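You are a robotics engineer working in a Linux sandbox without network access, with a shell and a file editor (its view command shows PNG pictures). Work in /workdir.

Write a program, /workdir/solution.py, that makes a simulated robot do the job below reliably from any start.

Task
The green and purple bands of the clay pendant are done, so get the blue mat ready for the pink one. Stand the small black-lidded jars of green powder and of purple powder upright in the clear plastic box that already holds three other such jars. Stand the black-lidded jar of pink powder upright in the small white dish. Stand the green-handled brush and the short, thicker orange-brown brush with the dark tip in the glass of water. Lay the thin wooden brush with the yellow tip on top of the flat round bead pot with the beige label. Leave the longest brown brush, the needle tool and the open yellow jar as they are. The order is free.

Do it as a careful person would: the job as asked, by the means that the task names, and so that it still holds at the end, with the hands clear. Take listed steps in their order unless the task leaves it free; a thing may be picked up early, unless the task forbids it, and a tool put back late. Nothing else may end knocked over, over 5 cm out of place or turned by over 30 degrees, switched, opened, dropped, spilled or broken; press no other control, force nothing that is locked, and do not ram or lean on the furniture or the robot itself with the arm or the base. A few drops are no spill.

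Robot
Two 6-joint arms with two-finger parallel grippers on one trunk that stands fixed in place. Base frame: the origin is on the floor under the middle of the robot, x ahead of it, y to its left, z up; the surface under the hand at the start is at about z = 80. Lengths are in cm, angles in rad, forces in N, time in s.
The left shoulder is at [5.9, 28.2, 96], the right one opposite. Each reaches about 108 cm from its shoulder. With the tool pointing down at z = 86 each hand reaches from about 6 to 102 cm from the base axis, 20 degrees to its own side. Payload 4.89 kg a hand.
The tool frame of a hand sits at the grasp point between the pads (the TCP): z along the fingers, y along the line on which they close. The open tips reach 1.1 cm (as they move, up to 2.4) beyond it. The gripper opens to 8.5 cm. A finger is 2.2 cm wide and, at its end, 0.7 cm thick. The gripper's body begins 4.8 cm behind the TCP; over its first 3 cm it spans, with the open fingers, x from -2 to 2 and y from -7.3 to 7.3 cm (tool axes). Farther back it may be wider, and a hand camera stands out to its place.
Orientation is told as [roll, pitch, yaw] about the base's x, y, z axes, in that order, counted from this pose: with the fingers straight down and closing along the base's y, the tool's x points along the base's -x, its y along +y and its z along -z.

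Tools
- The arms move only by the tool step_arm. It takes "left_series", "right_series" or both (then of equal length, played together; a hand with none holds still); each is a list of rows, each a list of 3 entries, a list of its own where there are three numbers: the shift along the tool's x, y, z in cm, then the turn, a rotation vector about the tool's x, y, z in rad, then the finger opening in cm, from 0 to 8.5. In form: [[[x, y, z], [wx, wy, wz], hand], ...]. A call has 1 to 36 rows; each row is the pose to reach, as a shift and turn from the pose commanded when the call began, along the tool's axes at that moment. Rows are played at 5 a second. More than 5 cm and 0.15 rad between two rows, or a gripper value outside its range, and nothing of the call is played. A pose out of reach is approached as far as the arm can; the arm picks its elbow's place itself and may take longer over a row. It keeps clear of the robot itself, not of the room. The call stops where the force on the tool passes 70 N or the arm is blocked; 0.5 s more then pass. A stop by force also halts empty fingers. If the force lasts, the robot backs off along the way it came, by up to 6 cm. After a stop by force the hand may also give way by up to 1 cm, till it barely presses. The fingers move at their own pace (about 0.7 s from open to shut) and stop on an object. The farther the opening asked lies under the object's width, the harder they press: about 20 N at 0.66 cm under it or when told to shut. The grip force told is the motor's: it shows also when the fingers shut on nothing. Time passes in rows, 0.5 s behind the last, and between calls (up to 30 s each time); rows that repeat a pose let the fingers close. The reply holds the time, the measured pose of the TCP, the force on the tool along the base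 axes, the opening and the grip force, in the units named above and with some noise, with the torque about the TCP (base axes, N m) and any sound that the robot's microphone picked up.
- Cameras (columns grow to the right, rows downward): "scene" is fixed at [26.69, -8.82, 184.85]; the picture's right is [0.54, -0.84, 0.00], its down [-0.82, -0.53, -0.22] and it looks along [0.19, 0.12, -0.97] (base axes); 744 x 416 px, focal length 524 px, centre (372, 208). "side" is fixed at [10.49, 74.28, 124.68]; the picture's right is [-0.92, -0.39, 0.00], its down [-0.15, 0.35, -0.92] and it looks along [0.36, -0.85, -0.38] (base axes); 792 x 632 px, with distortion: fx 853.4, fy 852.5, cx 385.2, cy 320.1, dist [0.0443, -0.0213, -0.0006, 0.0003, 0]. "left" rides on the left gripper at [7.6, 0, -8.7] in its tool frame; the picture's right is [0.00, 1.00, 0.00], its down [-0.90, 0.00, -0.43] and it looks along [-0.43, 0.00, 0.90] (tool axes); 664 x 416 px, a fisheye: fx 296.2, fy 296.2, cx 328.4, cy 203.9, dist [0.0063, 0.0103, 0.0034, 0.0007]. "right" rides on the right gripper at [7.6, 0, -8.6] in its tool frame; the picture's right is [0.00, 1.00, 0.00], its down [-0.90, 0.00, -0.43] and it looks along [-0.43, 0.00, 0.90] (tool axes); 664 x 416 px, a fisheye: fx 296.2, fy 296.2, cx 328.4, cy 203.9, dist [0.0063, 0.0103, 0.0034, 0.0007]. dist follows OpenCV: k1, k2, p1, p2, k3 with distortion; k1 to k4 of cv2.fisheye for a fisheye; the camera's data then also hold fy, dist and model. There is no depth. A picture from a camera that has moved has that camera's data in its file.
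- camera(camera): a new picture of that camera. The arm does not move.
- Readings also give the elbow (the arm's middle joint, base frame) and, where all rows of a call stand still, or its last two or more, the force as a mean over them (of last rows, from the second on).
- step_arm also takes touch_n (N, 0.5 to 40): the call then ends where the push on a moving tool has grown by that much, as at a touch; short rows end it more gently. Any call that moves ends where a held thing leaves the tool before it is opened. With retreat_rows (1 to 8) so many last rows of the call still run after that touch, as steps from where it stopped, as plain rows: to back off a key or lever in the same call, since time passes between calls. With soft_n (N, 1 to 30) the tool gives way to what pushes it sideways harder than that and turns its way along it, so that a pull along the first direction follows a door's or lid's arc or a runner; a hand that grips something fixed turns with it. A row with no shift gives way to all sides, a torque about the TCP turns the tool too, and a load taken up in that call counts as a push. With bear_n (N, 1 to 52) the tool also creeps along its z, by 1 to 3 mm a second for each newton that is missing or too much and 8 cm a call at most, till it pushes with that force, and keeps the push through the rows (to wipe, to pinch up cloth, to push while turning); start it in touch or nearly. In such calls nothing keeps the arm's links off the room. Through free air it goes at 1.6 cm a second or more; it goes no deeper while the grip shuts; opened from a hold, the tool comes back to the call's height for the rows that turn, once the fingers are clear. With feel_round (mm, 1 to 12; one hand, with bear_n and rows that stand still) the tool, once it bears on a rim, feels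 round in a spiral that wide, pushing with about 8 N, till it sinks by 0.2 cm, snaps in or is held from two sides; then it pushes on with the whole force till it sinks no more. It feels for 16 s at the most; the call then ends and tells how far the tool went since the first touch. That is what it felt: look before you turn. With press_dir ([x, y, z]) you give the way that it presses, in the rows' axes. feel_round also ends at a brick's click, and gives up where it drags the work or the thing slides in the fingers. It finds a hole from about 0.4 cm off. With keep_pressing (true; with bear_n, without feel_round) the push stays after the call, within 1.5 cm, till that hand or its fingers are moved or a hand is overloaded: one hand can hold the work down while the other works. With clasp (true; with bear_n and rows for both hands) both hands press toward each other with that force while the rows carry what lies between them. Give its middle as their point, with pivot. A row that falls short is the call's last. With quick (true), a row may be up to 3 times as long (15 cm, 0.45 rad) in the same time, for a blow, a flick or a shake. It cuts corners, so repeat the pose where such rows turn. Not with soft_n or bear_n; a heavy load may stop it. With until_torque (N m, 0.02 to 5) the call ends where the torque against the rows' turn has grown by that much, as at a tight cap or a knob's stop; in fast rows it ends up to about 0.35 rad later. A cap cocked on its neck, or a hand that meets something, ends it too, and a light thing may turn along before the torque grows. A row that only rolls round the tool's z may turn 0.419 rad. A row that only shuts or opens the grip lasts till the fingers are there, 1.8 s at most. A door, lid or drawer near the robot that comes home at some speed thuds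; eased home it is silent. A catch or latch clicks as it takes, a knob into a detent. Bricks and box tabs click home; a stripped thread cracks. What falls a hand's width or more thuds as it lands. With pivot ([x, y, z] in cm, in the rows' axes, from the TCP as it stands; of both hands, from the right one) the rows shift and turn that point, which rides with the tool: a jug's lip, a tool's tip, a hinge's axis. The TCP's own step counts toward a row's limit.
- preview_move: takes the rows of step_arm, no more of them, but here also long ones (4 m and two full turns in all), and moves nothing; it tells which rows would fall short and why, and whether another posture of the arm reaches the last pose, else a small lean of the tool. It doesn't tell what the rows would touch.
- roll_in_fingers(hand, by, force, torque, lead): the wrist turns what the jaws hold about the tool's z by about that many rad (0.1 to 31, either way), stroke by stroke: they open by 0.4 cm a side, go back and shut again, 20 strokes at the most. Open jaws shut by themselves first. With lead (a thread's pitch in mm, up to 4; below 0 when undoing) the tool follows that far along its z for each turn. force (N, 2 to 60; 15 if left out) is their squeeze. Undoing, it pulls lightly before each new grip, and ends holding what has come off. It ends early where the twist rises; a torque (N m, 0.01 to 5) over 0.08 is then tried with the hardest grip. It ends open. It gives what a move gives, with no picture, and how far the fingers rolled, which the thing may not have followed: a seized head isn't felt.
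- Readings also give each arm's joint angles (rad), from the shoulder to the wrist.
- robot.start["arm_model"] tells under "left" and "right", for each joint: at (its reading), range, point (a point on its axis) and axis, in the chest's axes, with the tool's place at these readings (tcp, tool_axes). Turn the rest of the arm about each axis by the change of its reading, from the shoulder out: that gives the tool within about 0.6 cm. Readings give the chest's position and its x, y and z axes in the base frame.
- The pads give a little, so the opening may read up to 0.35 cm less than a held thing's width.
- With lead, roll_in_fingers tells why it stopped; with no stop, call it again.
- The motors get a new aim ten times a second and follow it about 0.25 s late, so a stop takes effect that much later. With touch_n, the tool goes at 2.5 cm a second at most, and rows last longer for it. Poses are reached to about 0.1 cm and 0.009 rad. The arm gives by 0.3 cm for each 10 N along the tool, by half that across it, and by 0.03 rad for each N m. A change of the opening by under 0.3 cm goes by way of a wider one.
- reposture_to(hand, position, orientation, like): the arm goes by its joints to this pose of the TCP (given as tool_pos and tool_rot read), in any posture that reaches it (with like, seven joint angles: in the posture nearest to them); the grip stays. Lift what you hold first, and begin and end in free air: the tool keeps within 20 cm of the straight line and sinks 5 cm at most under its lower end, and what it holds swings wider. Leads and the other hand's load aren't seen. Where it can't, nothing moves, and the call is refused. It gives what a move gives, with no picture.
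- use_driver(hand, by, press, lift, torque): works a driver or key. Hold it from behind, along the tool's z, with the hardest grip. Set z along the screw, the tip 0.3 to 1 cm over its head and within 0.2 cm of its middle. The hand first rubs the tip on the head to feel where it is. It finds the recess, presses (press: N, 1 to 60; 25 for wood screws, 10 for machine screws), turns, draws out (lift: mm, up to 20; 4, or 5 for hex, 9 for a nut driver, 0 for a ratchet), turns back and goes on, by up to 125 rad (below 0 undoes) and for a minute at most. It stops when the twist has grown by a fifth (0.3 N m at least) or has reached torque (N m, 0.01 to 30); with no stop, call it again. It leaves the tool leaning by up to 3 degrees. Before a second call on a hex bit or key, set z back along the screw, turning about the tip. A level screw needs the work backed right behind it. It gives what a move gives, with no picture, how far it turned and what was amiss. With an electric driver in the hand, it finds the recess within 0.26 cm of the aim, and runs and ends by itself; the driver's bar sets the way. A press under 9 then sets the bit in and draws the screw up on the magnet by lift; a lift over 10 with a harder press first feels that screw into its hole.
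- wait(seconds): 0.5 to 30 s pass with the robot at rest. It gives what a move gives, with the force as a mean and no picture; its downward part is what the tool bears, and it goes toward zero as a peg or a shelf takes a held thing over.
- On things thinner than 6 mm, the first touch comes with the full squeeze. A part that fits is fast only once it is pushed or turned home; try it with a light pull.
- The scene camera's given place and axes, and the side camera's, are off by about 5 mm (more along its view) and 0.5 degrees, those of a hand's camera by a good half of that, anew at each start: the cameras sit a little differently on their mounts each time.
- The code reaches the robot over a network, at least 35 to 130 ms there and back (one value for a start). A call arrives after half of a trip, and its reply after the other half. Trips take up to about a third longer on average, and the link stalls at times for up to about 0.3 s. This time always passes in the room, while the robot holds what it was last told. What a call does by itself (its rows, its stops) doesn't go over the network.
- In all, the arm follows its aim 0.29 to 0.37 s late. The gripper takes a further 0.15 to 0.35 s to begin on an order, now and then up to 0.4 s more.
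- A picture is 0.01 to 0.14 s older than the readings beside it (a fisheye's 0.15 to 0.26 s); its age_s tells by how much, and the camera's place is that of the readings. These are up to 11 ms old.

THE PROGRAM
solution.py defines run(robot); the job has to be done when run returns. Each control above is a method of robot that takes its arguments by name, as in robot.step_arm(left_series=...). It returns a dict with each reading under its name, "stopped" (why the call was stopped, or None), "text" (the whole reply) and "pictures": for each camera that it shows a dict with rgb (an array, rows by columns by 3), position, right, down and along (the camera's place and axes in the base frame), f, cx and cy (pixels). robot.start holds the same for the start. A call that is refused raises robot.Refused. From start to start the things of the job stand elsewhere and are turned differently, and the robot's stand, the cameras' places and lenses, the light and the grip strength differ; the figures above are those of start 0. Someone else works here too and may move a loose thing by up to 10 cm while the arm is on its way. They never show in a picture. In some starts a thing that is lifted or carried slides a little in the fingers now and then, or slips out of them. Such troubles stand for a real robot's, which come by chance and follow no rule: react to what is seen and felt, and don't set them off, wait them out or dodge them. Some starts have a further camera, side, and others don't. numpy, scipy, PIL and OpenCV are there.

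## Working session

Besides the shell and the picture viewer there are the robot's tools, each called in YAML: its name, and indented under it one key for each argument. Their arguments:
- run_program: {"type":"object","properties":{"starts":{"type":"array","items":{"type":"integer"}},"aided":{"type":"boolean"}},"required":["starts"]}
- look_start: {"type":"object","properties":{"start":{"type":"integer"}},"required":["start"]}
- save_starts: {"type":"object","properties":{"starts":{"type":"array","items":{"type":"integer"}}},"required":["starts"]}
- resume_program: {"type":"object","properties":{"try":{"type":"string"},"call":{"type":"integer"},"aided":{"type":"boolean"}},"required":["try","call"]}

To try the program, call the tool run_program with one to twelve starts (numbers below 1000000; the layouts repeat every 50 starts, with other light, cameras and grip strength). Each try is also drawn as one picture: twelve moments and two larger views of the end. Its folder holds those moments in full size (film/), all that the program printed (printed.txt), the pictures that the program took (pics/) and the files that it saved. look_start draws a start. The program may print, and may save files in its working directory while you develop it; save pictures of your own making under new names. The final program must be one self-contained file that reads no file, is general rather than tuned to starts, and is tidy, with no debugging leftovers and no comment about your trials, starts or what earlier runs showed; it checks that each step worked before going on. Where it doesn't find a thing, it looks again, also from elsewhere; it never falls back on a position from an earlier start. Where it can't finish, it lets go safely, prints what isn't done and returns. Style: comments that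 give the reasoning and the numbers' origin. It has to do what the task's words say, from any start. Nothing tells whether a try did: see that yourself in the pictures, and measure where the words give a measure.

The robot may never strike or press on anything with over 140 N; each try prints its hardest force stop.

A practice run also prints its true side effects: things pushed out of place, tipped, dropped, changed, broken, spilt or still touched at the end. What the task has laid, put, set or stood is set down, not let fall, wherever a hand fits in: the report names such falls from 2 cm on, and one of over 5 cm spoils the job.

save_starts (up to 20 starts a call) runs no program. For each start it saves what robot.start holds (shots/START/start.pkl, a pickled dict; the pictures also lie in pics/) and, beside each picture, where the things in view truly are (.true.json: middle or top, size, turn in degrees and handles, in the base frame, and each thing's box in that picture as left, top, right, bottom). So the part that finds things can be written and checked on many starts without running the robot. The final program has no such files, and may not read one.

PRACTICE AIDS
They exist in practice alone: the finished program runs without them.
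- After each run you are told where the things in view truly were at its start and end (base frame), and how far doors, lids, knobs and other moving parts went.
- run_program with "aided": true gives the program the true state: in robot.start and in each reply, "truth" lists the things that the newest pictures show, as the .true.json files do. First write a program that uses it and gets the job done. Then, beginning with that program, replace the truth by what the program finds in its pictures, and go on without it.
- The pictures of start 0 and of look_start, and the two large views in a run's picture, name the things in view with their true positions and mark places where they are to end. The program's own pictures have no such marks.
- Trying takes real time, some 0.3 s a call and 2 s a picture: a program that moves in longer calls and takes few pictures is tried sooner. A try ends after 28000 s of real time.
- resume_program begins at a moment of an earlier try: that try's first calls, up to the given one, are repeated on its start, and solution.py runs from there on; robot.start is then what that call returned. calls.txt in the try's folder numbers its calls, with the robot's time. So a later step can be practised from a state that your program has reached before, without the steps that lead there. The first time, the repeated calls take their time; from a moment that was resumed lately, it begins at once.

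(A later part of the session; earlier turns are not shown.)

```bash
cd /workdir && cat src/30_round.py src/40_things.py src/45_box.py src/47_stick.py
```

```text
def edges(views, grid, z):
    """The views' edges laid onto the level z and added up, and how many views see each cell.

    An edge is a complex number of twice its normal's angle, so dark-to-light and light-to-dark
    agree. Only outlines that really lie at this height fall on the same cells in all views.
    Each is scaled by the contrast near it, down to the grain's 2 grey levels a cell, so that
    the faint rims of glass and clear plastic count nearly as much as a black lid's.
    """
    total, count = np.zeros(grid.shape, np.complex64), np.zeros(grid.shape, np.float32)
    for view in views:
        rgb, seen = view.colours(grid.points(z))
        along_x, along_y = np.gradient(blur(rgb, 0.7), axis=(0, 1))
        field = ((along_x + 1j * along_y) ** 2).mean(-1)
        strength = np.abs(field)
        total += seen * field / (0.5 * strength + blur(strength, 2.5) + 2.0 ** 2)
        count += seen
    return total, count


def peaks(score, grid, spacing, least, most=12):
    """The places of a score's best local maxima, refined between the cells by a parabola."""
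    highest = ndimage.maximum_filter(score, int(2 * spacing / grid.cell) + 1)
    tops = np.argwhere(((score == highest) & (score > least))[1:-1, 1:-1]) + 1
    places = []
    for row, column in sorted(tops, key=lambda top: -score[tuple(top)])[:most]:
        fine = [0.5 * (a - c) / min(a - 2 * b + c, -1e-9)
                for a, b, c in (score[row - 1:row + 2, column], score[row, column - 1:column + 2])]
        places.append(grid.place(np.add((row, column), fine)))
    return places


def circles(views, grid, radius, z, least):
    """Level circles of this radius at this height, the plainest first."""
    field, count = edges(views, grid, z)
    offset = Grid((0, 0), radius + 0.4, grid.cell).xy
    spoke = offset[..., 0] + 1j * offset[..., 1]
    ring = np.exp(-0.5 * ((np.abs(spoke) - radius) / 0.07) ** 2)  # a pixel covers 0.08 cm
    ring /= ring.sum()
    match = fftconvolve(field, ring * np.exp(-2j * np.angle(spoke)), "same").real
    # A circle of which the views together show less than half cannot score in full.
    score = match / np.maximum(fftconvolve(count, ring, "same"), 0.5 * len(views))
    return [at(place, z) for place in peaks(score, grid, 1.0, least)]
# ------------------------------------------------------------------------------------------------
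# The mat and the round things. Their sizes and tints are measured in the hand camera's pictures.

JAR_RADIUS, JAR_HEIGHT = 1.8, 3.6
GLASS_FLOOR, DISH_FLOOR = BENCH + 0.5, BENCH + 0.4

# The plainest circle of each round thing. `least` is the share of it that has to show; chance
# arcs in clutter come to about two thirds of that.
Ring = collections.namedtuple("Ring", "radius z least")
RINGS = {"jar": Ring(1.73, BENCH + JAR_HEIGHT, 0.3), "dish": Ring(3.6, BENCH + 2.7, 0.4),
         "glass": Ring(3.42, BENCH + 7.6, 0.27), "bead pot": Ring(3.0, BENCH + 1.45, 0.45)}

# The powders as they show through the side of a jar that stands on the mat (warm, green, rosy).
POWDERS = {"green jar": (0.07, 0.13, -0.03), "purple jar": (-0.04, -0.18, 0.07),
           "pink jar": (0.14, -0.22, 0.17)}


def find_mat(views):
    """The four corners of the largest patch of mat blue within the arms' reach, or None."""
    grid = Grid((60, 0), (50, 70), 0.4)
    shades, seen = tints_at(views, grid.points(BENCH))
    blue = ndimage.binary_opening((mat_blue(shades) & seen).any(0))
    patches, count = ndimage.label(ndimage.binary_closing(blue, iterations=4))
    if count == 0:
        return None
    cells = grid.xy[patches == 1 + np.bincount(patches.ravel())[1:].argmax()]
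    rectangle = cv2.minAreaRect(cells.astype(np.float32))
    if min(rectangle[1]) < 15:  # the mat measures 27 by 43 cm
        return None
    return np.array([at(corner, BENCH) for corner in cv2.boxPoints(rectangle)])


def rings(views, kind, centre, half, floor=BENCH):
    """The rings of one kind within `half` of a place, the plainest first."""
    radius, z, least = RINGS[kind]
    return circles(views, Grid(centre, np.add(half, radius)), radius, z + floor - BENCH, least)


def top_tints(views, centre, radius):
    """The tint of a level disc in each view that shows it."""
    offsets = Grid((0, 0), radius, 0.2).points(0.0).reshape(-1, 3)
    shades, seen = tints_at(views, centre + offsets[np.linalg.norm(offsets, axis=1) <= radius])
    return np.array([np.median(tint[shown], 0) for tint, shown in zip(shades, seen) if shown.any()]
                    or [MAT_TINT])


def find_lids(views, centre, half, floor=BENCH):
    """The black lids of upright jars."""
    def black(lid):
        # A lid can mirror the lamp, so its darkest view counts. The open yellow jar is warm (1.5).
        tops = top_tints(views, lid, 1.3)
        return tops[:, BRIGHT].min() < -0.25 and np.median(tops[:, WARM]) < 0.8

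    return [lid for lid in rings(views, "jar", centre, half, floor) if black(lid)]


def powder_tint(views, lid):
    """The tint of the band 2 to 3 cm under a lid's top, from the views that see a jar's side."""
    samples = []
    for view in views:
        sight = view.eye - lid
        if apart(view.eye, lid) > np.tan(np.radians(18)) * sight[2]:
            band = np.array([lid + 1.7 * heading(bearing(sight) + turn) - depth * UP
                             for turn in range(-40, 41, 8) for depth in np.arange(2, 2.95, 0.15)])
            shades, seen = tints_at([view], band)
            samples.extend(shades[seen])
    return np.median(samples, 0)[:3] if len(samples) > 40 else None


def name_jars(views, lids, names):
    """Shares the lids out among the names so that the powders fit best over all.

    The ground shows through a jar: off the mat its tint is off by 0.3, as much as the powders
    differ, and it is named by what the others leave. The yellow jar is off by 0.75.
    """
    jars = [(lid, tint) for lid in lids if (tint := powder_tint(views, lid)) is not None]
    misfit = np.array([[contrast(tint, POWDERS[name]) for name in names] for _, tint in jars])
    if not misfit.size:
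        return {}
    return {names[column]: jars[row][0]
            for row, column in zip(*optimize.linear_sum_assignment(np.minimum(misfit, 0.55) ** 2))
            if misfit[row, column] < 0.55}


def find_round(views, kind, centre, half):
    """The dish, the glass or the bead pot within `half` of a place, or None."""
    for place in rings(views, kind, centre, half):
        tint = np.median(top_tints(views, place, 2.4), 0)
        # The beige label comes to 0.67; the glitter pot and the dish to under 0.3.
        if kind != "bead pot" or tint[WARM] + tint[GREEN] > 0.45:
            return place
    return None


def glass_moved(before, after, glass):
    """Whether two views from one pose differ over the foot of the glass.

    A brush going in changes a twentieth of that patch; a shift by 1 cm changes a fifth.
    """
    patch = Grid(glass, 4.0).points(BENCH + 2)
    first, second = (blur(tints(view.colours(patch)[0])[..., :3], 2) for view in (before, after))
    return (contrast(first, second) > 0.25).mean() > 0.15
BOX_RIM, BOX_HALF = BENCH + 3.55, np.array([8.18, 6.18])  # measured in the pictures
BOX_FLOOR_HALF = BOX_HALF - 0.55  # the walls are thin and lean out a little


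def jar_clusters(views, centre, half):
    """Where the box may be: it hardly shows from afar, but its black jars do, on bright steel."""
    grid = Grid(centre, half + 8, 0.4)
    shades, seen = fuse(views, grid.points(BENCH + 2))
    light = np.clip(shades[..., BRIGHT], -0.8, 0.5)
    grey = seen & ~mat_blue(shades) & (np.abs(shades[..., ROSY]) < 0.3)
    steel = blur(np.where(grey, light, -0.8), 1.0 / grid.cell)
    around = np.percentile([grid.sample(steel, grid.xy + 8 * heading(angle)[:2], -0.8)
                            for angle in range(0, 360, 20)], 15, axis=0)
    score = around - blur(np.where(grey, light, 0.5), 2.0 / grid.cell)
    return [at(place, BOX_RIM) for place in peaks(score, grid, 6.0, 0.1, most=4)]


class Box:
    """The clear box: its middle, the heading of its long side, and the room that is left in it."""

    LEVELS = BENCH + np.array([1.0, 1.9, 2.8])  # where the jars in it are looked for

    def __init__(self, centre, angle, views):
        self.centre, self.angle = centre, angle
        self.grid = Grid(centre, 11)
        # A point is empty if any view shows bare steel through it. What is left when the
        # views have carved out all such points are the jars.
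        steel, black, seen = np.moveaxis([self.sort_out(view) for view in views], 0, 1)
        inside = self.inside(self.grid.xy)
        self.lids = (black | ~seen).all(0) & seen.any(0) & (inside > 0)
        taken = ndimage.binary_opening(~steel.any(0).all(0) & (inside > 0), iterations=3)
        taken = signed_distance(signed_distance(taken) < 12) < -12  # fills gaps of up to 2.4 cm
        self.filled = taken.sum() * self.grid.cell ** 2
        self.room = np.minimum(signed_distance(taken) * self.grid.cell, inside)

    def inside(self, points):
        """How far points are from the nearest wall; below 0 outside."""
        axes = np.array([heading(self.angle)[:2], heading(self.angle + 90)[:2]])
        return (BOX_FLOOR_HALF - np.abs((points[..., :2] - self.centre[:2]) @ axes.T)).min(-1)

    def sort_out(self, view):
        """Where a view shows the steel under the box (or its glare), black, and anything at all."""
        (shades,), (seen,) = tints_at([view], np.stack([self.grid.points(z) for z in self.LEVELS]))
        floor = shades[seen & (self.inside(self.grid.xy) > 0)]
        if len(floor) < 18000:  # with under a third of the floor, the jars could pass for it
            return np.zeros((3, *seen.shape), bool)
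        order = np.argsort(floor[:, BRIGHT])
        plain = np.median(floor[order[int(0.35 * len(order)):int(0.6 * len(order))]], 0)
        change = np.stack([blur(level, 1.5) for level in shades]) - plain
        silver = (change[..., WARM] < -0.1) & (change[..., BRIGHT] < 0)
        steel = ~silver & (change[..., ROSY] < 0.15) & (change[..., BRIGHT] > -0.25)
        return np.array([steel & seen, (change[..., BRIGHT] < -0.7) & seen, seen])

    def unmoved(self, view):
        """Whether the black lids in the box still hide the steel where they did."""
        steel, _, seen = self.sort_out(view)
        return (steel & self.lids).sum() <= 0.06 * (seen & self.lids).sum()

    def free_spot(self, more_to_come, barred):
        """The place and the hand's yaw that leave the most room round the jar and the fingers."""
        room = self.room
        for place in barred:
            room = np.minimum(room, np.linalg.norm(self.grid.xy - place[:2], axis=2) - 0.5)
        places = Grid(self.centre, 9, 0.3).xy.reshape(-1, 2)
        places = places[self.grid.sample(room, places, -1) > JAR_RADIUS]
        if not len(places):
            return None
        yaws = wrap(self.angle + np.arange(0, 180, 15), 180)
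        # The outer faces of the fingers, at the height of the rim, when they have let go.
        fingers = places[:, None, None] + np.array(
            [[(x * heading(yaw) + y * heading(yaw + 90))[:2] for x in (-1.1, 0, 1.1) for y in (-3.2, 3.2)]
             for yaw in yaws])
        margin = np.minimum(self.grid.sample(room, places)[:, None] - JAR_RADIUS,
                            self.grid.sample(room, fingers, -3).min(-1))
        turn = margin.argmax(1)
        margin, fingers = margin.max(1), fingers[np.arange(len(places)), turn]
        value = margin
        if more_to_come:
            gaps = np.minimum(np.linalg.norm(places[:, None] - places, axis=2) - 2 * JAR_RADIUS,
                              np.linalg.norm(places[:, None, None] - fingers, axis=3).min(2) - JAR_RADIUS)
            value = np.minimum(margin, np.minimum(gaps, margin).max(1)) + 0.1 * margin
        best = value.argmax()
        return (places[best], yaws[turn[best]]) if margin[best] > -0.3 else None


def signed_distance(mask):
    return ndimage.distance_transform_edt(~mask) - ndimage.distance_transform_edt(mask)


def find_box(views, near):
    """The box with the rim's rectangle round a place and with jars in it, or None."""
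    grid = Grid(near, 19)
    field, count = edges(views, grid, BOX_RIM)
    field /= np.maximum(count, 2)
    run = np.linspace(-0.85, 0.85, 25)[:, None]  # the corners are rounded

    def search(middles, angles, smoothing):
        best = (-np.inf, None, None)
        for angle in angles:
            halves = BOX_HALF[:, None] * [heading(angle)[:2], heading(angle + 90)[:2]]
            facing = blur((field * np.exp(-2j * np.radians(angle))).real, smoothing)
            sides = np.array([sign * grid.sample(facing, middles[:, None] + end * halves[i]
                                                 + run * halves[1 - i]).mean(1)
                              for i, sign in ((0, 1), (1, -1)) for end in (1, -1)])
            score = (sides.mean(0) + sides.min(0)) / 2  # all four sides have to show
            if score.max() > best[0]:
                best = score.max(), middles[score.argmax()], angle
        return best

    _, centre, angle = search(Grid(near, 6.5, 0.3).xy.reshape(-1, 2), np.arange(0, 180, 3), 2.0)
    score, centre, angle = search(Grid(centre, 0.5, 0.05).xy.reshape(-1, 2),
                                  angle + np.arange(-3, 3.1, 0.5), 0.5)
    box = Box(at(centre, BOX_RIM), angle, views)
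    # The rim scores about 0.38, and three jars cover about 40 square cm.
    return box if score > 0.18 and 20 < box.filled < 110 else None
BRUSH_RADIUS = 0.3
BRUSH_LEVEL = BENCH + BRUSH_RADIUS  # the axis of a brush that lies on the mat
FLANK = 0.65  # this far from its axis one is beside even the thickest handle (0.7 cm)

# Each brush from butt to tip, measured in the pictures: (length, tint, weight) of each part.
# The handles are much alike, so the parts near the tip count for more. The long brush and the
# needle tool are listed so that they are told from the others rather than taken for them.
BRUSHES = {
    "green brush": [(14.7, (-0.15, 0.27, -0.17, -0.1), 1), (3.5, (0.15, 0.0, 0.1, -0.25), 2)],
    "short brush": [(14.6, (0.85, 0.2, 0.33, 0.1), 1), (2.4, (0.3, -0.1, 0.2, -0.5), 3),
                    (0.8, (-0.1, 0.0, 0.0, -0.1), 1)],
    "yellow-tipped brush": [(16.0, (0.5, 0.05, 0.22, 0.1), 1), (2.7, (0.05, 0.0, 0.03, 0.1), 1),
                            (1.3, (0.9, 0.55, 0.2, 0.2), 5)],
    "long brush": [(22.7, (0.65, 0.13, 0.25, 0.1), 1), (3.8, (0.05, 0.05, 0.0, 0.3), 1),
                   (1.3, (0.5, 0.6, -0.03, -0.1), 1)],
    "needle tool": [(11.0, (0.8, 0.3, 0.25, 0.3), 1)],
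}


def brush_length(name):
    return sum(length for length, _, _ in BRUSHES[name])


class Stick:
    """A straight brush: its tip, the unit vector from butt to tip, and its length."""

    def __init__(self, tip, along, length):
        self.tip, self.along, self.length = tip, along, length

    def behind_tip(self, distance):
        return self.tip - np.multiply.outer(distance, self.along)

    @property
    def centre(self):
        return self.behind_tip(self.length / 2)

    @property
    def slope(self):
        """In degrees; above 0 if the tip is the lower end."""
        return float(np.degrees(np.arcsin(-self.along[2])))

    @property
    def points(self):
        return self.behind_tip(np.arange(0, self.length, 0.3))

    def runs_through(self, point, along):
        """Whether a line is this stick's own, to 0.5 cm and 5 degrees."""
        return (abs((point - self.centre) @ beside(self.along)) < 0.5
                and abs(wrap(bearing(along) - bearing(self.along), 180)) < 5)


def standing_out(centre, one_side, other_side):
    """0 to 1: how far a tint differs from both its flanks, as on a stick and not at an edge."""
    return np.tanh(np.minimum(contrast(centre, one_side), contrast(centre, other_side)) / 0.6)


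def strip(point, along, across, lengths, widths):
    return point + lengths[:, None, None] * along + widths[None, :, None] * across


def straighten(views, point, along, across, lengths, slack, swing):
    """The stick's axis within `slack` cm and `swing` degrees of a line, in the plane given.

    Returns how well it stands out over `lengths` (0 to 1), a point of it and its direction.
    """
    cell = 0.05
    flank = round(FLANK / cell)
    half = round((slack + np.abs(lengths).max() * np.tan(np.radians(swing))) / cell) + flank
    widths = np.arange(-half, half + 1) * cell
    shades, seen = fuse(views, strip(point, along, across, lengths, widths))
    parts = np.s_[:, flank:-flank], np.s_[:, :-2 * flank], np.s_[:, 2 * flank:]
    seen = np.all([seen[part] for part in parts], 0)
    ridge = ndimage.gaussian_filter1d(standing_out(*(shades[part] for part in parts)) * seen, 3, 1)
    offsets, slopes = np.meshgrid(np.arange(-slack, slack + 0.01, cell),
                                  np.tan(np.radians(np.arange(-swing, swing + 0.01, 0.4))))
    columns = np.rint((offsets[..., None] + slopes[..., None] * lengths) / cell).astype(int)
    columns = np.clip(columns + half - flank, 0, ridge.shape[1] - 1)
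    rows = np.arange(len(lengths))
    score = ridge[rows, columns].sum(-1) / np.maximum(seen[rows, columns].sum(-1), len(rows) / 2)
    best = np.unravel_index(score.argmax(), score.shape)
    direction = along + slopes[best] * across
    return float(score[best]), point + offsets[best] * across, direction / np.linalg.norm(direction)


def read_stick(views, point, along, names=BRUSHES, ways=(1, -1)):
    """Which of the named brushes lies along a level line, and where: (name, fit, Stick).

    Each pattern slides along the line, with its tip ahead (way 1) or behind. It gains where the
    line stands out from its flanks in the pattern's tint, and loses where the line is bare, or
    goes on beyond its ends. The fit is the gain as a share of the most the visible part can give.
    """
    cell, beyond = 0.1, 15
    lengths = np.arange(-300, 301) * cell
    widths = np.array([-FLANK, -0.06, 0.06, FLANK])
    shades, seen = fuse(views, strip(point, along, beside(along), lengths, widths))
    centre, seen = shades[:, 1:3].mean(1), seen.all(1)
    stands = standing_out(centre, shades[:, 0], shades[:, 3]) * seen
    readings = []
    for name, way in itertools.product(names, ways):
        parts = BRUSHES[name]
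        counts = [round(length / cell) for length, _, _ in parts]
        pattern = np.repeat([tint for _, tint, _ in parts], counts, 0)
        weights = np.repeat([weight for _, _, weight in parts], counts)
        size = len(pattern)
        butts = np.arange(beyond, len(lengths) - size - beyond)[:, None]
        body, ends = butts + np.arange(size), butts + np.r_[-beyond:0, size:size + beyond]
        likeness = np.exp(-0.5 * (contrast(centre[::way][body], pattern) / 0.45) ** 2)
        gain = (stands[::way][body] * (0.4 + likeness) - 0.45 * seen[::way][body]) @ weights
        gain -= 2 * stands[::way][ends].sum(1)
        best = gain.argmax()
        most = max(seen[::way][body[best]] @ weights, 0.6 * weights.sum())
        tip = point + way * along * lengths[butts[best, 0] + size]
        readings.append((gain[best], name, gain[best] / most, Stick(tip, way * along, size * cell)))
    return max(readings, key=lambda reading: reading[0])[1:]


def find_lines(views, centre, half, known):
    """Thin straight things on the bench, other than the known sticks, as (point, direction)."""
    grid = Grid(centre, half, 0.15)
    shades, seen = fuse(views, grid.points(BRUSH_LEVEL))
    layers = np.dstack([shades, seen]).astype(np.float32)
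    rod = Grid((0, 0), 6.0, grid.cell).xy  # 12 cm is most of any handle
    angles, scores = np.arange(0, 180, 2), []
    for angle in angles:
        across = heading(angle + 90)[:2]
        if angle % 10 == 0:  # the flanks change little with the angle
            shift = heading(angle + 94)[:2] * FLANK / grid.cell
            flanks = [np.roll(layers, np.rint(side * shift).astype(int), (0, 1)) for side in (1, -1)]
            ridge = standing_out(shades, *(f[..., :4] for f in flanks))
            ridge *= seen * flanks[0][..., 4] * flanks[1][..., 4]
        kernel = np.exp(-0.5 * (rod @ across / 0.12) ** 2) * (np.linalg.norm(rod, axis=2) < 6)
        scores.append(cv2.filter2D(ridge, -1, (kernel / kernel.sum()).astype(np.float32)))
    scores, lines = np.stack(scores), []
    while len(lines) < 8 and scores.max() > 0.4:
        turn, *index = np.unravel_index(scores.argmax(), scores.shape)
        along = heading(angles[turn])
        _, point, along = straighten(views, at(grid.place(index), BRUSH_LEVEL), along,
                                     beside(along), np.arange(-7, 7, 0.2), 0.3, 3)
        lines.append((point, along))
        offset = grid.points(BRUSH_LEVEL) - point
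        same = (np.abs(offset @ beside(along)) < 1.0) & (np.abs(offset @ along) < 16)
        scores[np.abs(wrap(angles - angles[turn], 180)) <= 14] *= ~same
    return [line for line in lines if not any(stick.runs_through(*line) for stick in known)]


def find_brushes(views, centre, half, known):
    """The brushes that lie flat on the bench, by name.

    They fit by 0.6 to 0.75, and other lines by under 0.35. The glass hides a part of the long
    brush, and less will do for that: it is only looked for in order to be avoided.
    """
    readings = [read_stick(views, *line) for line in find_lines(views, centre, half, known)]
    return {name: stick for name, fit, stick in sorted(readings, key=lambda reading: reading[1])
            if fit > (0.3 if name == "long brush" else 0.5)}


def find_brush_again(views, name, stick):
    """The brush if it lies within about 1 cm and 8 degrees of where it is thought to be."""
    lengths = np.arange(-7.5, 7.5, 0.2)
    _, point, along = straighten(views, stick.centre, stick.along, beside(stick.along),
                                 lengths, 1.0, 8)
    _, fit, again = read_stick(views, point, along, [name], [1])
    return again if fit > 0.3 and apart(again.tip, stick.tip) < 3 else None


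def agreement(views, points, name):
    """How well each row of points runs along the named brush's handle in all the views at once."""
    handle, along = np.array(BRUSHES[name][0][1]), points[:, -1:] - points[:, :1]
    scores = []
    for view in views:
        aside = FLANK * unit(np.cross(points - view.eye, along))
        (shades,), (seen,) = tints_at([view], np.hstack([points, points - aside, points + aside]))
        centre, one_side, other_side = np.split(shades, 3, 1)
        likeness = np.exp(-0.5 * (contrast(centre[..., :3], handle[:3]) / 0.55) ** 2)
        evidence = standing_out(centre, one_side, other_side) * likeness
        scores.append(np.where(np.all(np.split(seen, 3, 1), 0), evidence, 0.15).mean(1))
    # A line at the wrong height meets the brush in one view only, so the views are multiplied.
    return np.prod(scores, 0) ** (1 / len(views))


def find_propped(views, name, centre, half, known):
    """A brush that has fallen onto something as high as the glass at most, or None.

    A single view shows it as a line on the bench. Two points of each such line are raised along
    that view's rays till the other views show the brush there too.
    """
    heights = Grid((3.6, 3.6), 4.0, 0.2).xy.reshape(-1, 2, 1)
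    # Among other things a brush fits by 0.45 and the views agree by 0.75; the bench's edge, the
    # likeliest other line, comes to 0.25 and 0.6.
    best, least = None, 0.2
    for view in views:
        for point, along in find_lines([view], centre, half, known):
            ends = point + np.outer((-6, 6), along)
            ends = ends + heights * (view.eye - ends) / (view.eye[2] - BRUSH_LEVEL)
            lines = np.linspace(ends[:, 0], ends[:, 1], 25, axis=1)
            scores = agreement(views, lines, name)
            line = lines[scores >= 0.9 * scores.max()].mean(0)  # the peak is as broad as the handle
            _, fit, brush = read_stick(views, line.mean(0), unit(line[-1] - line[0]), [name])
            if fit * scores.max() > least:
                best, least = brush, fit * scores.max()
    return best


def find_standing(views, glass, name):
    """The brush where it leans in the glass, or None.

    Such a brush runs from a point of the glass's floor through a point inside its rim. Pairs
    of those points are tried all round, and the best are varied in ever smaller steps.
    """
    length, floor = brush_length(name), at(glass, GLASS_FLOOR + 0.2)

    def lines(ends):
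        tips = floor + np.insert(ends[:, 0], 2, 0, 1)
        return tips, unit(glass + np.insert(ends[:, 1], 2, 0, 1) - tips)

    def fits(ends):
        tips, upward = lines(ends)
        over_rim = np.arange(9.0, length - 0.5, 0.5)[:, None]
        return agreement(views, tips[:, None] + upward[:, None] * over_rim, name)

    ends = np.array([[-radius * heading(lean + skew)[:2], 2.9 * heading(lean)[:2]]
                     for lean in range(0, 360, 5) for skew in range(-60, 61, 10)
                     for radius in (1.3, 1.9, 2.4)])
    random = np.random.default_rng(0)
    for spread in (0.3, 0.2, 0.1, 0.05):
        best = ends[np.argsort(-fits(ends))[:30]]
        ends = np.concatenate([best, best.repeat(40, 0) + random.normal(0, spread, (1200, 2, 2))])
        ends *= 3.1 / np.maximum(np.linalg.norm(ends, axis=2, keepdims=True), 3.1)
    scores = fits(ends)
    tips, upward = lines(ends[[scores.argmax()]])
    # The brush itself fits by 0.7; the other brush, of another colour, by 0.3.
    return Stick(tips[0], -upward[0], length) if scores.max() > 0.48 else None
```

```bash
cd /workdir && cat src/50_hand.py; sed -n 1,300p src/60_job.py
```

```text
class Trouble(Exception):
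    """A step did not go as planned; the reason is the message."""


class Missing(Trouble):
    """A thing has been looked for everywhere in vain."""


class OutOfReach(Trouble):
    """The arm ended a move short of its pose, without having met anything."""


def wrist_yaw(yaw):
    """The wrist turns 175 degrees each way from the arm's own heading, about 35 over the mat."""
    return wrap(yaw - 35) + 35


def overreach(position, yaw=0.0, pitch=0.0):
    """How far a pose lies beyond the right arm's reach, with 0.7 cm to spare; else 0.

    By the arm model, upper arm and forearm span 81.7 cm from the first joint. The wrist then goes
    13.3 cm to their left and 10 cm square to the tool, and the TCP is 24.2 cm farther on.
    """
    fingers = tool_axes(yaw, pitch)[:, 2]
    wrist = position - 24.2 * fingers - (6.0, -42.0, 96.0)
    left = heading(bearing(wrist) + np.degrees(np.arccos(13.3 / max(np.hypot(*wrist[:2]), 13.3))))
    return max(np.linalg.norm(wrist - 13.3 * left - 10 * unit(np.cross(fingers, left))) - 81.0, 0.0)


class Hand:
    """Moves one gripper between poses that are given as position, yaw and pitch."""

    def __init__(self, robot, side):
        self.robot, self.side = robot, side
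        self.mount = np.zeros(6)
        self.opening = 8.5
        self.load = None  # the name of the thing between the fingers
        self.lean = 0.0  # the pitch at which a held jar hangs upright
        self.read(robot.start)

    def read(self, reply):
        self.position = np.array(reply[self.side + "_tool_pos"])
        self.axes = Rotation.from_euler("xyz", reply[self.side + "_tool_rot"]).as_matrix() @ TOOL_DOWN
        self.width = reply[self.side + "_width"]
        self.yaw = wrist_yaw(bearing(self.axes[:, 1]) - 90)
        self.pitch = np.degrees(np.arctan2(-self.axes[:, 2] @ heading(self.yaw), -self.axes[2, 2]))

    def row(self, pose):
        """Rows count from the measured pose, so each move also corrects the last one's error."""
        turn = Rotation.from_matrix(self.axes.T @ tool_axes(*pose[3:])).as_rotvec()
        return [((pose[:3] - self.position) @ self.axes).tolist(), turn.tolist(), self.opening]

    def play(self, rows, **options):
        """Plays rows and tells whether a touch ended them."""
        reply = self.robot.step_arm(**{self.side + "_series": rows}, **options)
        self.read(reply)
        stopped = reply["stopped"] or ""
        if self.load and ("left the tool" in stopped or not holds(self.load, self.width)):
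            lost, self.load = self.load, None
            raise Trouble(f"the {lost} slipped out of the fingers")
        if stopped and "as much as was asked" not in stopped:
            raise Trouble(stopped)
        return bool(stopped)

    def move(self, position=None, yaw=None, pitch=None, opening=None, pace=3.5, touch=None):
        """Goes straight to a pose at up to `pace` cm a row; tells whether it met `touch` N."""
        start = np.r_[self.position, self.yaw, self.pitch]
        goal = np.r_[self.position if position is None else position,
                     self.yaw if yaw is None else yaw, self.pitch if pitch is None else pitch]
        self.opening = self.opening if opening is None else opening
        way = goal - start
        # Rows may differ by 0.15 rad (8.6 degrees); easing makes the middle ones 1.3 times as long.
        count = int(1 + 1.3 * max(np.linalg.norm(way[:3]) / pace, np.linalg.norm(way[3:]) / 7.8))
        if count > 28:
            return any(self.move(pose[:3], *pose[3:], pace=pace, touch=touch)
                       for pose in (start + way / 2, goal))
        shares = np.minimum(np.arange(1, count + 2) / count, 1)
        shares -= 0.3 * np.sin(2 * np.pi * shares) / (2 * np.pi)
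        touched = self.play([self.row(start + share * way) for share in shares],
                            **({"touch_n": touch} if touch else {}))
        miss = goal - np.r_[self.position, self.yaw, self.pitch]
        if not touched and (np.linalg.norm(miss[:3]) > 1.2 or np.abs(miss[3:]).max() > 4):
            raise OutOfReach("the arm did not get there")
        return touched

    def rise(self, z):
        if self.position[2] < z - 0.3:
            self.move(at(self.position, z))

    @property
    def pressing(self):
        return self.width > self.opening + 0.15

    def grip(self, opening):
        """The first row lasts till the fingers are there; the others let the grip settle."""
        self.opening = opening
        self.play([[[0, 0, 0], [0, 0, 0], opening]] * 4)

    def release(self, opening):
        self.load = None
        self.grip(opening)

    def look(self):
        picture = self.robot.camera(camera=self.side)["pictures"][self.side]
        return View(picture, self.width, self.mount, self.lean if self.load in POWDERS else None)


def holds(name, width):
    """Whether an opening fits the thing.

    Jars read 3.6 cm, the job's brushes 0.4 to 0.63, the long brush 0.78 and empty fingers 0.02.
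    """
    return 3.1 < width < 4.2 if name in POWDERS else 0.15 < width < 0.73


def outline(position, yaw, pitch, opening):
    """Spheres (x, y, z, radius) that cover the gripper, after the data sheet."""
    tip, side = tip_reach(opening), opening / 2
    spheres = np.array([(x, end * y, z, radius) for end in (-1, 1) for x, y, z, radius in (
        (-0.7, side + 0.4, tip - 0.5, 0.5), (0.7, side + 0.4, tip - 0.5, 0.5),  # fingertips
        (0, side + 1.0, tip - 2.5, 1.2), (0, side + 2.4, tip - 5.0, 1.8),  # fingers and links
        (0, 5.0, -6.5, 2.3), (0, 0, -8.5, 4.0), (0, 0, -15.0, 5.5),  # body and wrist
        (7.6, 0, -10.5, 3.2))])  # camera
    return np.column_stack([position + spheres[:, :3] @ tool_axes(yaw, pitch).T, spheres[:, 3]])


def clearance(spheres, posts):
    """The least gap between spheres and upright cylinders (x, y, top, radius)."""
    if not len(posts):
        return np.inf
    aside = np.linalg.norm(spheres[:, None, :2] - posts[:, :2], axis=2) - posts[:, 3]
    above = spheres[:, None, 2] - posts[:, 2]
    gaps = np.hypot(np.maximum(aside, 0), np.maximum(above, 0)) + np.minimum(np.maximum(aside, above), 0)
    return (gaps - spheres[:, 3:]).min()
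# ------------------------------------------------------------------------------------------------
# The job

# What goes where. The glass is filled last, so that nothing has to be carried over the brushes
# that stand in it.
GOALS = {"green jar": "box", "purple jar": "box", "pink jar": "dish",
         "yellow-tipped brush": "bead pot", "short brush": "glass", "green brush": "glass"}

PARKED = {"left": (45, 58, 110), "right": (45, -50, 110)}  # beside the mat, out of the pictures
TRAVEL = BENCH + 16  # an empty hand's fingertips pass well over the glass at this height
LEAN = -22  # fingers that lean outward so far gain 9 cm of reach
BRUSH_GRIP = 2.1  # the TCP over a brush's axis when the shut fingertips touch the mat
STEEP = 66  # a brush goes into the glass at this slope; let go, it leans at about 52 degrees
ASTRAY = 1.2  # a ring farther than this from its known place means that the thing was moved


class Job:
    """The right hand does the work; the left one only lends its camera at the glass."""

    def __init__(self, robot):
        self.robot = robot
        self.hand, self.observer = Hand(robot, "right"), Hand(robot, "left")
        self.mat = None  # its corners
        self.box = None
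        self.places = {}  # the rings of the round things
        self.lying, self.standing = {}, {}  # the brushes on the bench and in the glass
        self.homes = {}  # where each brush lay at first, with room round it
        self.views = []  # the latest views in which something was looked for
        self.looks = 0
        self.taken = None  # the position, yaw and pitch in which the load was gripped
        self.reach = None  # how far the tip of a held brush is from the fingers
        self.felt = []  # places at which the fingers or their load met something unseen
        self.put = {}  # where a jar or a brush's tip was set down, counted from its goal
        self.mishap = None  # where the hand was when the last step went wrong
        self.done = set()

    # Getting about

    def posts(self, without=None):
        """What is known to stand up from the bench, as upright cylinders (x, y, top, radius)."""
        posts = [(*place, RINGS.get(name, RINGS["jar"]).radius + 0.1)
                 for name, place in self.places.items() if name != without]
        posts += [(*point, 0.5) for brush in self.standing.values()
                  for point in brush.behind_tip(np.arange(8.0, brush.length + 1)) + 0.5 * UP]
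        return np.array(posts).reshape(-1, 4)

    def ceiling(self, start, end, reach):
        """The top of the tallest thing within `reach` of a straight way.

        It is never below the glass's rim, because someone may have moved the glass into the way.
        """
        way = np.linspace(start[:2], end[:2], 40)
        return max([RINGS["glass"].z]
                   + [top for x, y, top, radius in self.posts()
                      if np.linalg.norm(way - (x, y), axis=1).min() < radius + reach])

    def travel(self, position, yaw, pitch=0.0, opening=None):
        """Up, across and down. A load goes only as high as it must, in case it slips."""
        hand = self.hand
        if hand.load in POWDERS:  # it hangs 4.5 cm under the TCP; the fingers spread 4 cm a side
            level = self.ceiling(hand.position, position, 5.5) + 5.5
        elif hand.load:  # a brush hangs 2.4 cm under the TCP, and its longer end sweeps round it
            sweep = max(self.reach, brush_length(hand.load) - self.reach) + 2
            level = self.ceiling(hand.position, position, sweep) + 4
        else:
            level = max(TRAVEL, self.ceiling(hand.position, position, 12) + 5)
        hand.rise(level)
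        hand.move(at(position, max(level, position[2])), yaw, pitch, opening)
        if position[2] < level - 0.3:
            hand.move(position)

    def park(self, hand):
        if apart(hand.position, PARKED[hand.side]) > 2:
            hand.rise(BENCH + 24)  # the brushes stand 16 cm high in the glass
            hand.move(PARKED[hand.side], 0, 0)

    def on_lid(self, lid, yaw):
        """The TCP when the pads cover a lid's upper 1.3 cm; so they stay above the dish's rim."""
        return lid - 0.65 * UP - 1.55 * tool_axes(yaw, self.hand.lean)[:, 2]

    def roomy_yaw(self, lid, opening, without):
        """A yaw within reach that keeps the gripper clear of other things, by 2 cm if it can."""
        hand = self.hand
        posts = np.vstack([self.posts(without), *((*place, 1.0) for place in self.felt)])

        def worth(yaw):
            gap = clearance(outline(self.on_lid(lid, yaw), yaw, hand.lean, opening), posts)
            # The way there ends 3 cm beyond the place at most, at the height of travel.
            short = overreach(at(lid + 3 * heading(yaw), TRAVEL), yaw, hand.lean)
            return min(gap, 2.0) - short - abs(yaw) / 300

        return max(range(-90, 91, 15), key=worth)

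    # Looking

    def look_at(self, target, yaw, pitch):
        """A view of a place. An empty hand tilts, to see the jars' sides; a load stays as it is."""
        pitch, opening = (self.hand.lean, None) if self.hand.load else (pitch, 8.5)
        level = max(TRAVEL, self.ceiling(target, target, 25) + 6)
        lens = tool_axes(yaw, pitch) @ LENS_IN_TOOL
        # The part of the picture that the fingers leave free is centred 13 degrees off their line.
        back = (level + lens[2] - BENCH) * np.tan(np.radians(13 - pitch))
        with contextlib.suppress(OutOfReach):  # a view from a little short of there does as well
            self.travel(at(target - back * heading(yaw) - lens, level), yaw, pitch, opening)
        return self.hand.look()

    def sides(self):
        """Three yaws to look from. They change from look to look, and so do glare and cover."""
        self.looks += 1
        yaws = np.array([-85, 0, 85]) + (0, 25, -25)[self.looks % 3]
        return yaws if self.hand.yaw < 0 else yaws[::-1]

    def look_round(self, target):
        self.views = [self.look_at(target, yaw, -8) for yaw in self.sides()]
        return self.views

    def survey(self):
        """Looks at both halves of the mat from three sides, each at another tilt."""
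        corners = self.mat
        length = max(corners[1] - corners[0], corners[2] - corners[1], key=np.linalg.norm)
        halves = sorted((corners.mean(0) + end * 0.22 * length for end in (-1, 1)),
                        key=lambda half: apart(half, self.hand.position))
        self.views = [self.look_at(half, yaw, pitch)
                      for half, pitches in zip(halves, ((-12, 20, 2), (20, -12, 2)))
                      for yaw, pitch in zip(self.sides(), pitches)]
        return self.views

    def scene(self):
        return View(self.robot.camera(camera="scene")["pictures"]["scene"])

    def accounted_for(self, lid):
        """Whether a lid is that of a jar in the box or the dish, or of one whose place is known."""
        known = [name for name in POWDERS if name in self.places]
        known += ["dish"] * ("pink jar" in self.done and "dish" in self.places)
        return (any(apart(lid, self.places[name]) < 2 for name in known)
                or self.box is not None and self.box.inside(lid) > 0)

    def recognise(self, views, names, centre=None):
        """Finds the named things within 15 cm of `centre`, or else on and round the mat."""
        half = 15
        if centre is None:
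            centre, half = self.mat.mean(0), np.ptp(self.mat[:, :2], axis=0) / 2 + 9
        found = {name: find_round(views, name, centre, half) for name in names if name in RINGS}
        found = {name: place for name, place in found.items() if place is not None}
        if set(names) & set(POWDERS):
            lids = [lid for lid in find_lids(views, centre, half) if not self.accounted_for(lid)]
            wanting = [name for name in POWDERS if name not in {*self.places, *self.done}]
            found.update(name_jars(views, lids, wanting))
        self.places.update(found)
        if set(names) & set(BRUSHES):
            brushes = find_brushes(views, centre, half, self.lying.values())
            self.lying.update({name: brushes[name] for name in names if name in brushes})
        for name in set(names) & set(BRUSHES) & set(GOALS) - set(self.lying):
            brush = find_propped(views, name, centre, half, self.lying.values())
            if brush is not None:
                self.lying[name] = brush
        return set(names) <= {*self.places, *self.lying}

    def search(self, name, near):
        """Finds a thing anew: round the place given, if any, and then twice over the whole mat."""
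        self.places.pop(name, None)
        self.lying.pop(name, None)
        if near is not None and self.recognise(self.look_round(near), [name], near):
            return
        if not any(self.recognise(self.survey(), [name]) for _ in range(2)):
            raise Missing(f"the {name} is not to be seen")

    def box_among(self, guesses):
        for guess in guesses:
            self.box = find_box(self.look_round(guess), guess)
            if self.box is not None:
                return True
        return False

    def search_box(self, near):
        """Finds the box anew: at the place given, close by it, and then all round the mat."""
        if near is not None and (self.box_among([near])
                                 or self.box_among(jar_clusters(self.views, near, 16))):
            return
        views = self.survey() + [self.scene()]
        if not self.box_among(jar_clusters(views, self.mat.mean(0), 60)):
            raise Missing("the box is not to be seen")

    def where(self, goal):
        if goal == "box":
            return None if self.box is None else self.box.centre
        return self.places.get(goal)

    def locate(self, goal):
        """Finds a goal anew, and tells whether it is still where it was."""
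        before = self.where(goal)
        if goal == "box":
            self.search_box(before)
        else:
            self.search(goal, before)
        if goal == "glass":  # the brushes in it have gone along
            self.standing = {name: find_standing(self.views, self.places[goal], name) or brush
                             for name, brush in self.standing.items()}
        return before is not None and apart(before, self.where(goal)) < 0.5

    def get_bearings(self):
        """Finds the mat, sets the hand camera right on it, and finds everything else."""
        views = [View(self.robot.start["pictures"][hand.side], hand.width)
                 for hand in (self.hand, self.observer)]
        self.park(self.observer)
        self.park(self.hand)
        scene = self.scene()
        self.mat = find_mat(views + [scene])
        if self.mat is None:  # then the hand camera sweeps all that is within easy reach
            for ahead, aside in itertools.product((45, 70), (-30, 0, 30)):
                self.hand.move((ahead, aside, BENCH + 32), 0, 0)
                views.append(self.hand.look())
            self.mat = find_mat(views)
        if self.mat is None:
            raise Missing("the blue mat is not to be seen")
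        views = self.survey()
        self.hand.mount = calibrate(views, self.mat.mean(0))
        self.box_among(jar_clusters(views + [scene], self.mat.mean(0), 60))
        self.recognise(views, [*POWDERS, *BRUSHES, "dish", "glass", "bead pot"])

    def check_ring(self, name, confirmed):
        """The ring of a round thing under the hand, which has to show at its known place.

        One view may fail for glare or cover. So here and in the other last checks before the hand
        goes down, `confirmed` excuses that: a look from three sides has just shown the thing there.
        """
        place, kind = self.places[name], "jar" if name in POWDERS else name
        near = [ring for ring in rings([self.hand.look()], kind, place, ASTRAY + 1.5)
                if apart(ring, place) < ASTRAY]
        if near:
            self.places[name] = near[0]
        elif not confirmed:
            raise Trouble(f"the {name} does not show under the hand")
        return self.places[name]

    # Taking

    def grasp(self, name, opening):
        self.taken = self.hand.position, self.hand.yaw, self.hand.pitch
        self.hand.grip(opening)
        if not holds(name, self.hand.width):
            raise Trouble(f"the fingers missed the {name}")
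        self.hand.load, self.felt = name, []

    def take_jar(self, name, confirmed):
        """Grips a jar by its lid, from above, with 1 cm to spare on each side."""
        hand, lid = self.hand, self.places[name]
        if any(overreach(at(place, TRAVEL)) for place in (lid, self.where(GOALS[name]))):
            hand.lean = LEAN
        yaw = self.roomy_yaw(lid, 5.5, name)
        self.travel(lid + 6.5 * UP, yaw, hand.lean, opening=5.5)
        place = self.on_lid(self.check_ring(name, confirmed), yaw)
        hand.move(place + 3.1 * UP)
        if hand.move(place, pace=1.0, touch=5):
            self.felt += [lid + side * heading(yaw + 90) for side in (-3.5, 3.5)]
            raise Trouble(f"the fingers do not get down round the {name}")
        self.grasp(name, 2.5)  # over 0.66 cm under its width gives the full 20 N
        del self.places[name]

    def grip_point(self, view, name, wanted):
        """How far behind the tip to grip: in the range `wanted`, unless there is no room there."""
        brush, posts = self.lying[name], self.posts()
        yaw = bearing(brush.along)
        axes = np.array([heading(yaw), heading(yaw + 90)])
        # What the fingertips come down on and sweep: 2.2 cm wide, to 1.6 cm on either side.
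        footprint = np.linspace(-1.3, 1.3, 14), np.r_[-1.9:-0.6:0.2, 0.7:2.0:0.2]

        def gap(distance):
            position = brush.behind_tip(distance) + BRUSH_GRIP * UP
            return clearance(outline(position, yaw, brush.slope, 1.8), posts)

        def worth(distance):
            point = brush.behind_tip(distance)
            crossed = any((np.abs((other.points - point) @ axes.T) < (1.3, 1.9)).all(1).any()
                          for other in self.lying.values() if other is not brush)
            shades, seen = fuse([view], strip(at(point, BENCH), *axes, *footprint))
            covered = np.tanh(5 * (seen & ~mat_blue(shades)).mean() + 0.5 * (~seen).mean())
            tried = sum(np.exp(-(apart(point, place) / 2.5) ** 2) for place in self.felt)
            # Another brush between the fingers is worst; what covers the mat may be mere paper.
            return (min(gap(distance), 1.0) - 6 * crossed - 4 * tried - 3 * covered
                    - 1.5 * (not wanted[0] <= distance <= wanted[1])
                    - 0.1 * abs(distance - np.mean(wanted)))

        # A graze of the gripper tips the glass before it is felt, so such places are ruled out.
        free = [distance for distance in np.arange(0.5, brush.length, 0.5) if gap(distance) > 0.4]
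        if not free:
            raise Trouble("there is no room for the hand")
        return max(free, key=worth)

    def take_brush(self, name, confirmed):
        """Grips a brush with the camera on the side of its butt, so that the tip can point down."""
        hand, brush = self.hand, self.lying[name]
        home = self.homes.setdefault(name, brush)
        # For the glass, 10 cm from the tip keeps the fingers over the rim, 7 cm above its floor.
        wanted = (10, 13) if GOALS[name] == "glass" else (8, 12)
        point = brush.behind_tip(np.mean(wanted))
        level = max(point[2] + 10, self.ceiling(point, point, 12) + 3)
        self.travel(at(point, level), wrist_yaw(bearing(brush.along)), opening=5)
        view = hand.look()
        close_up = find_brush_again([view], name, brush)
```

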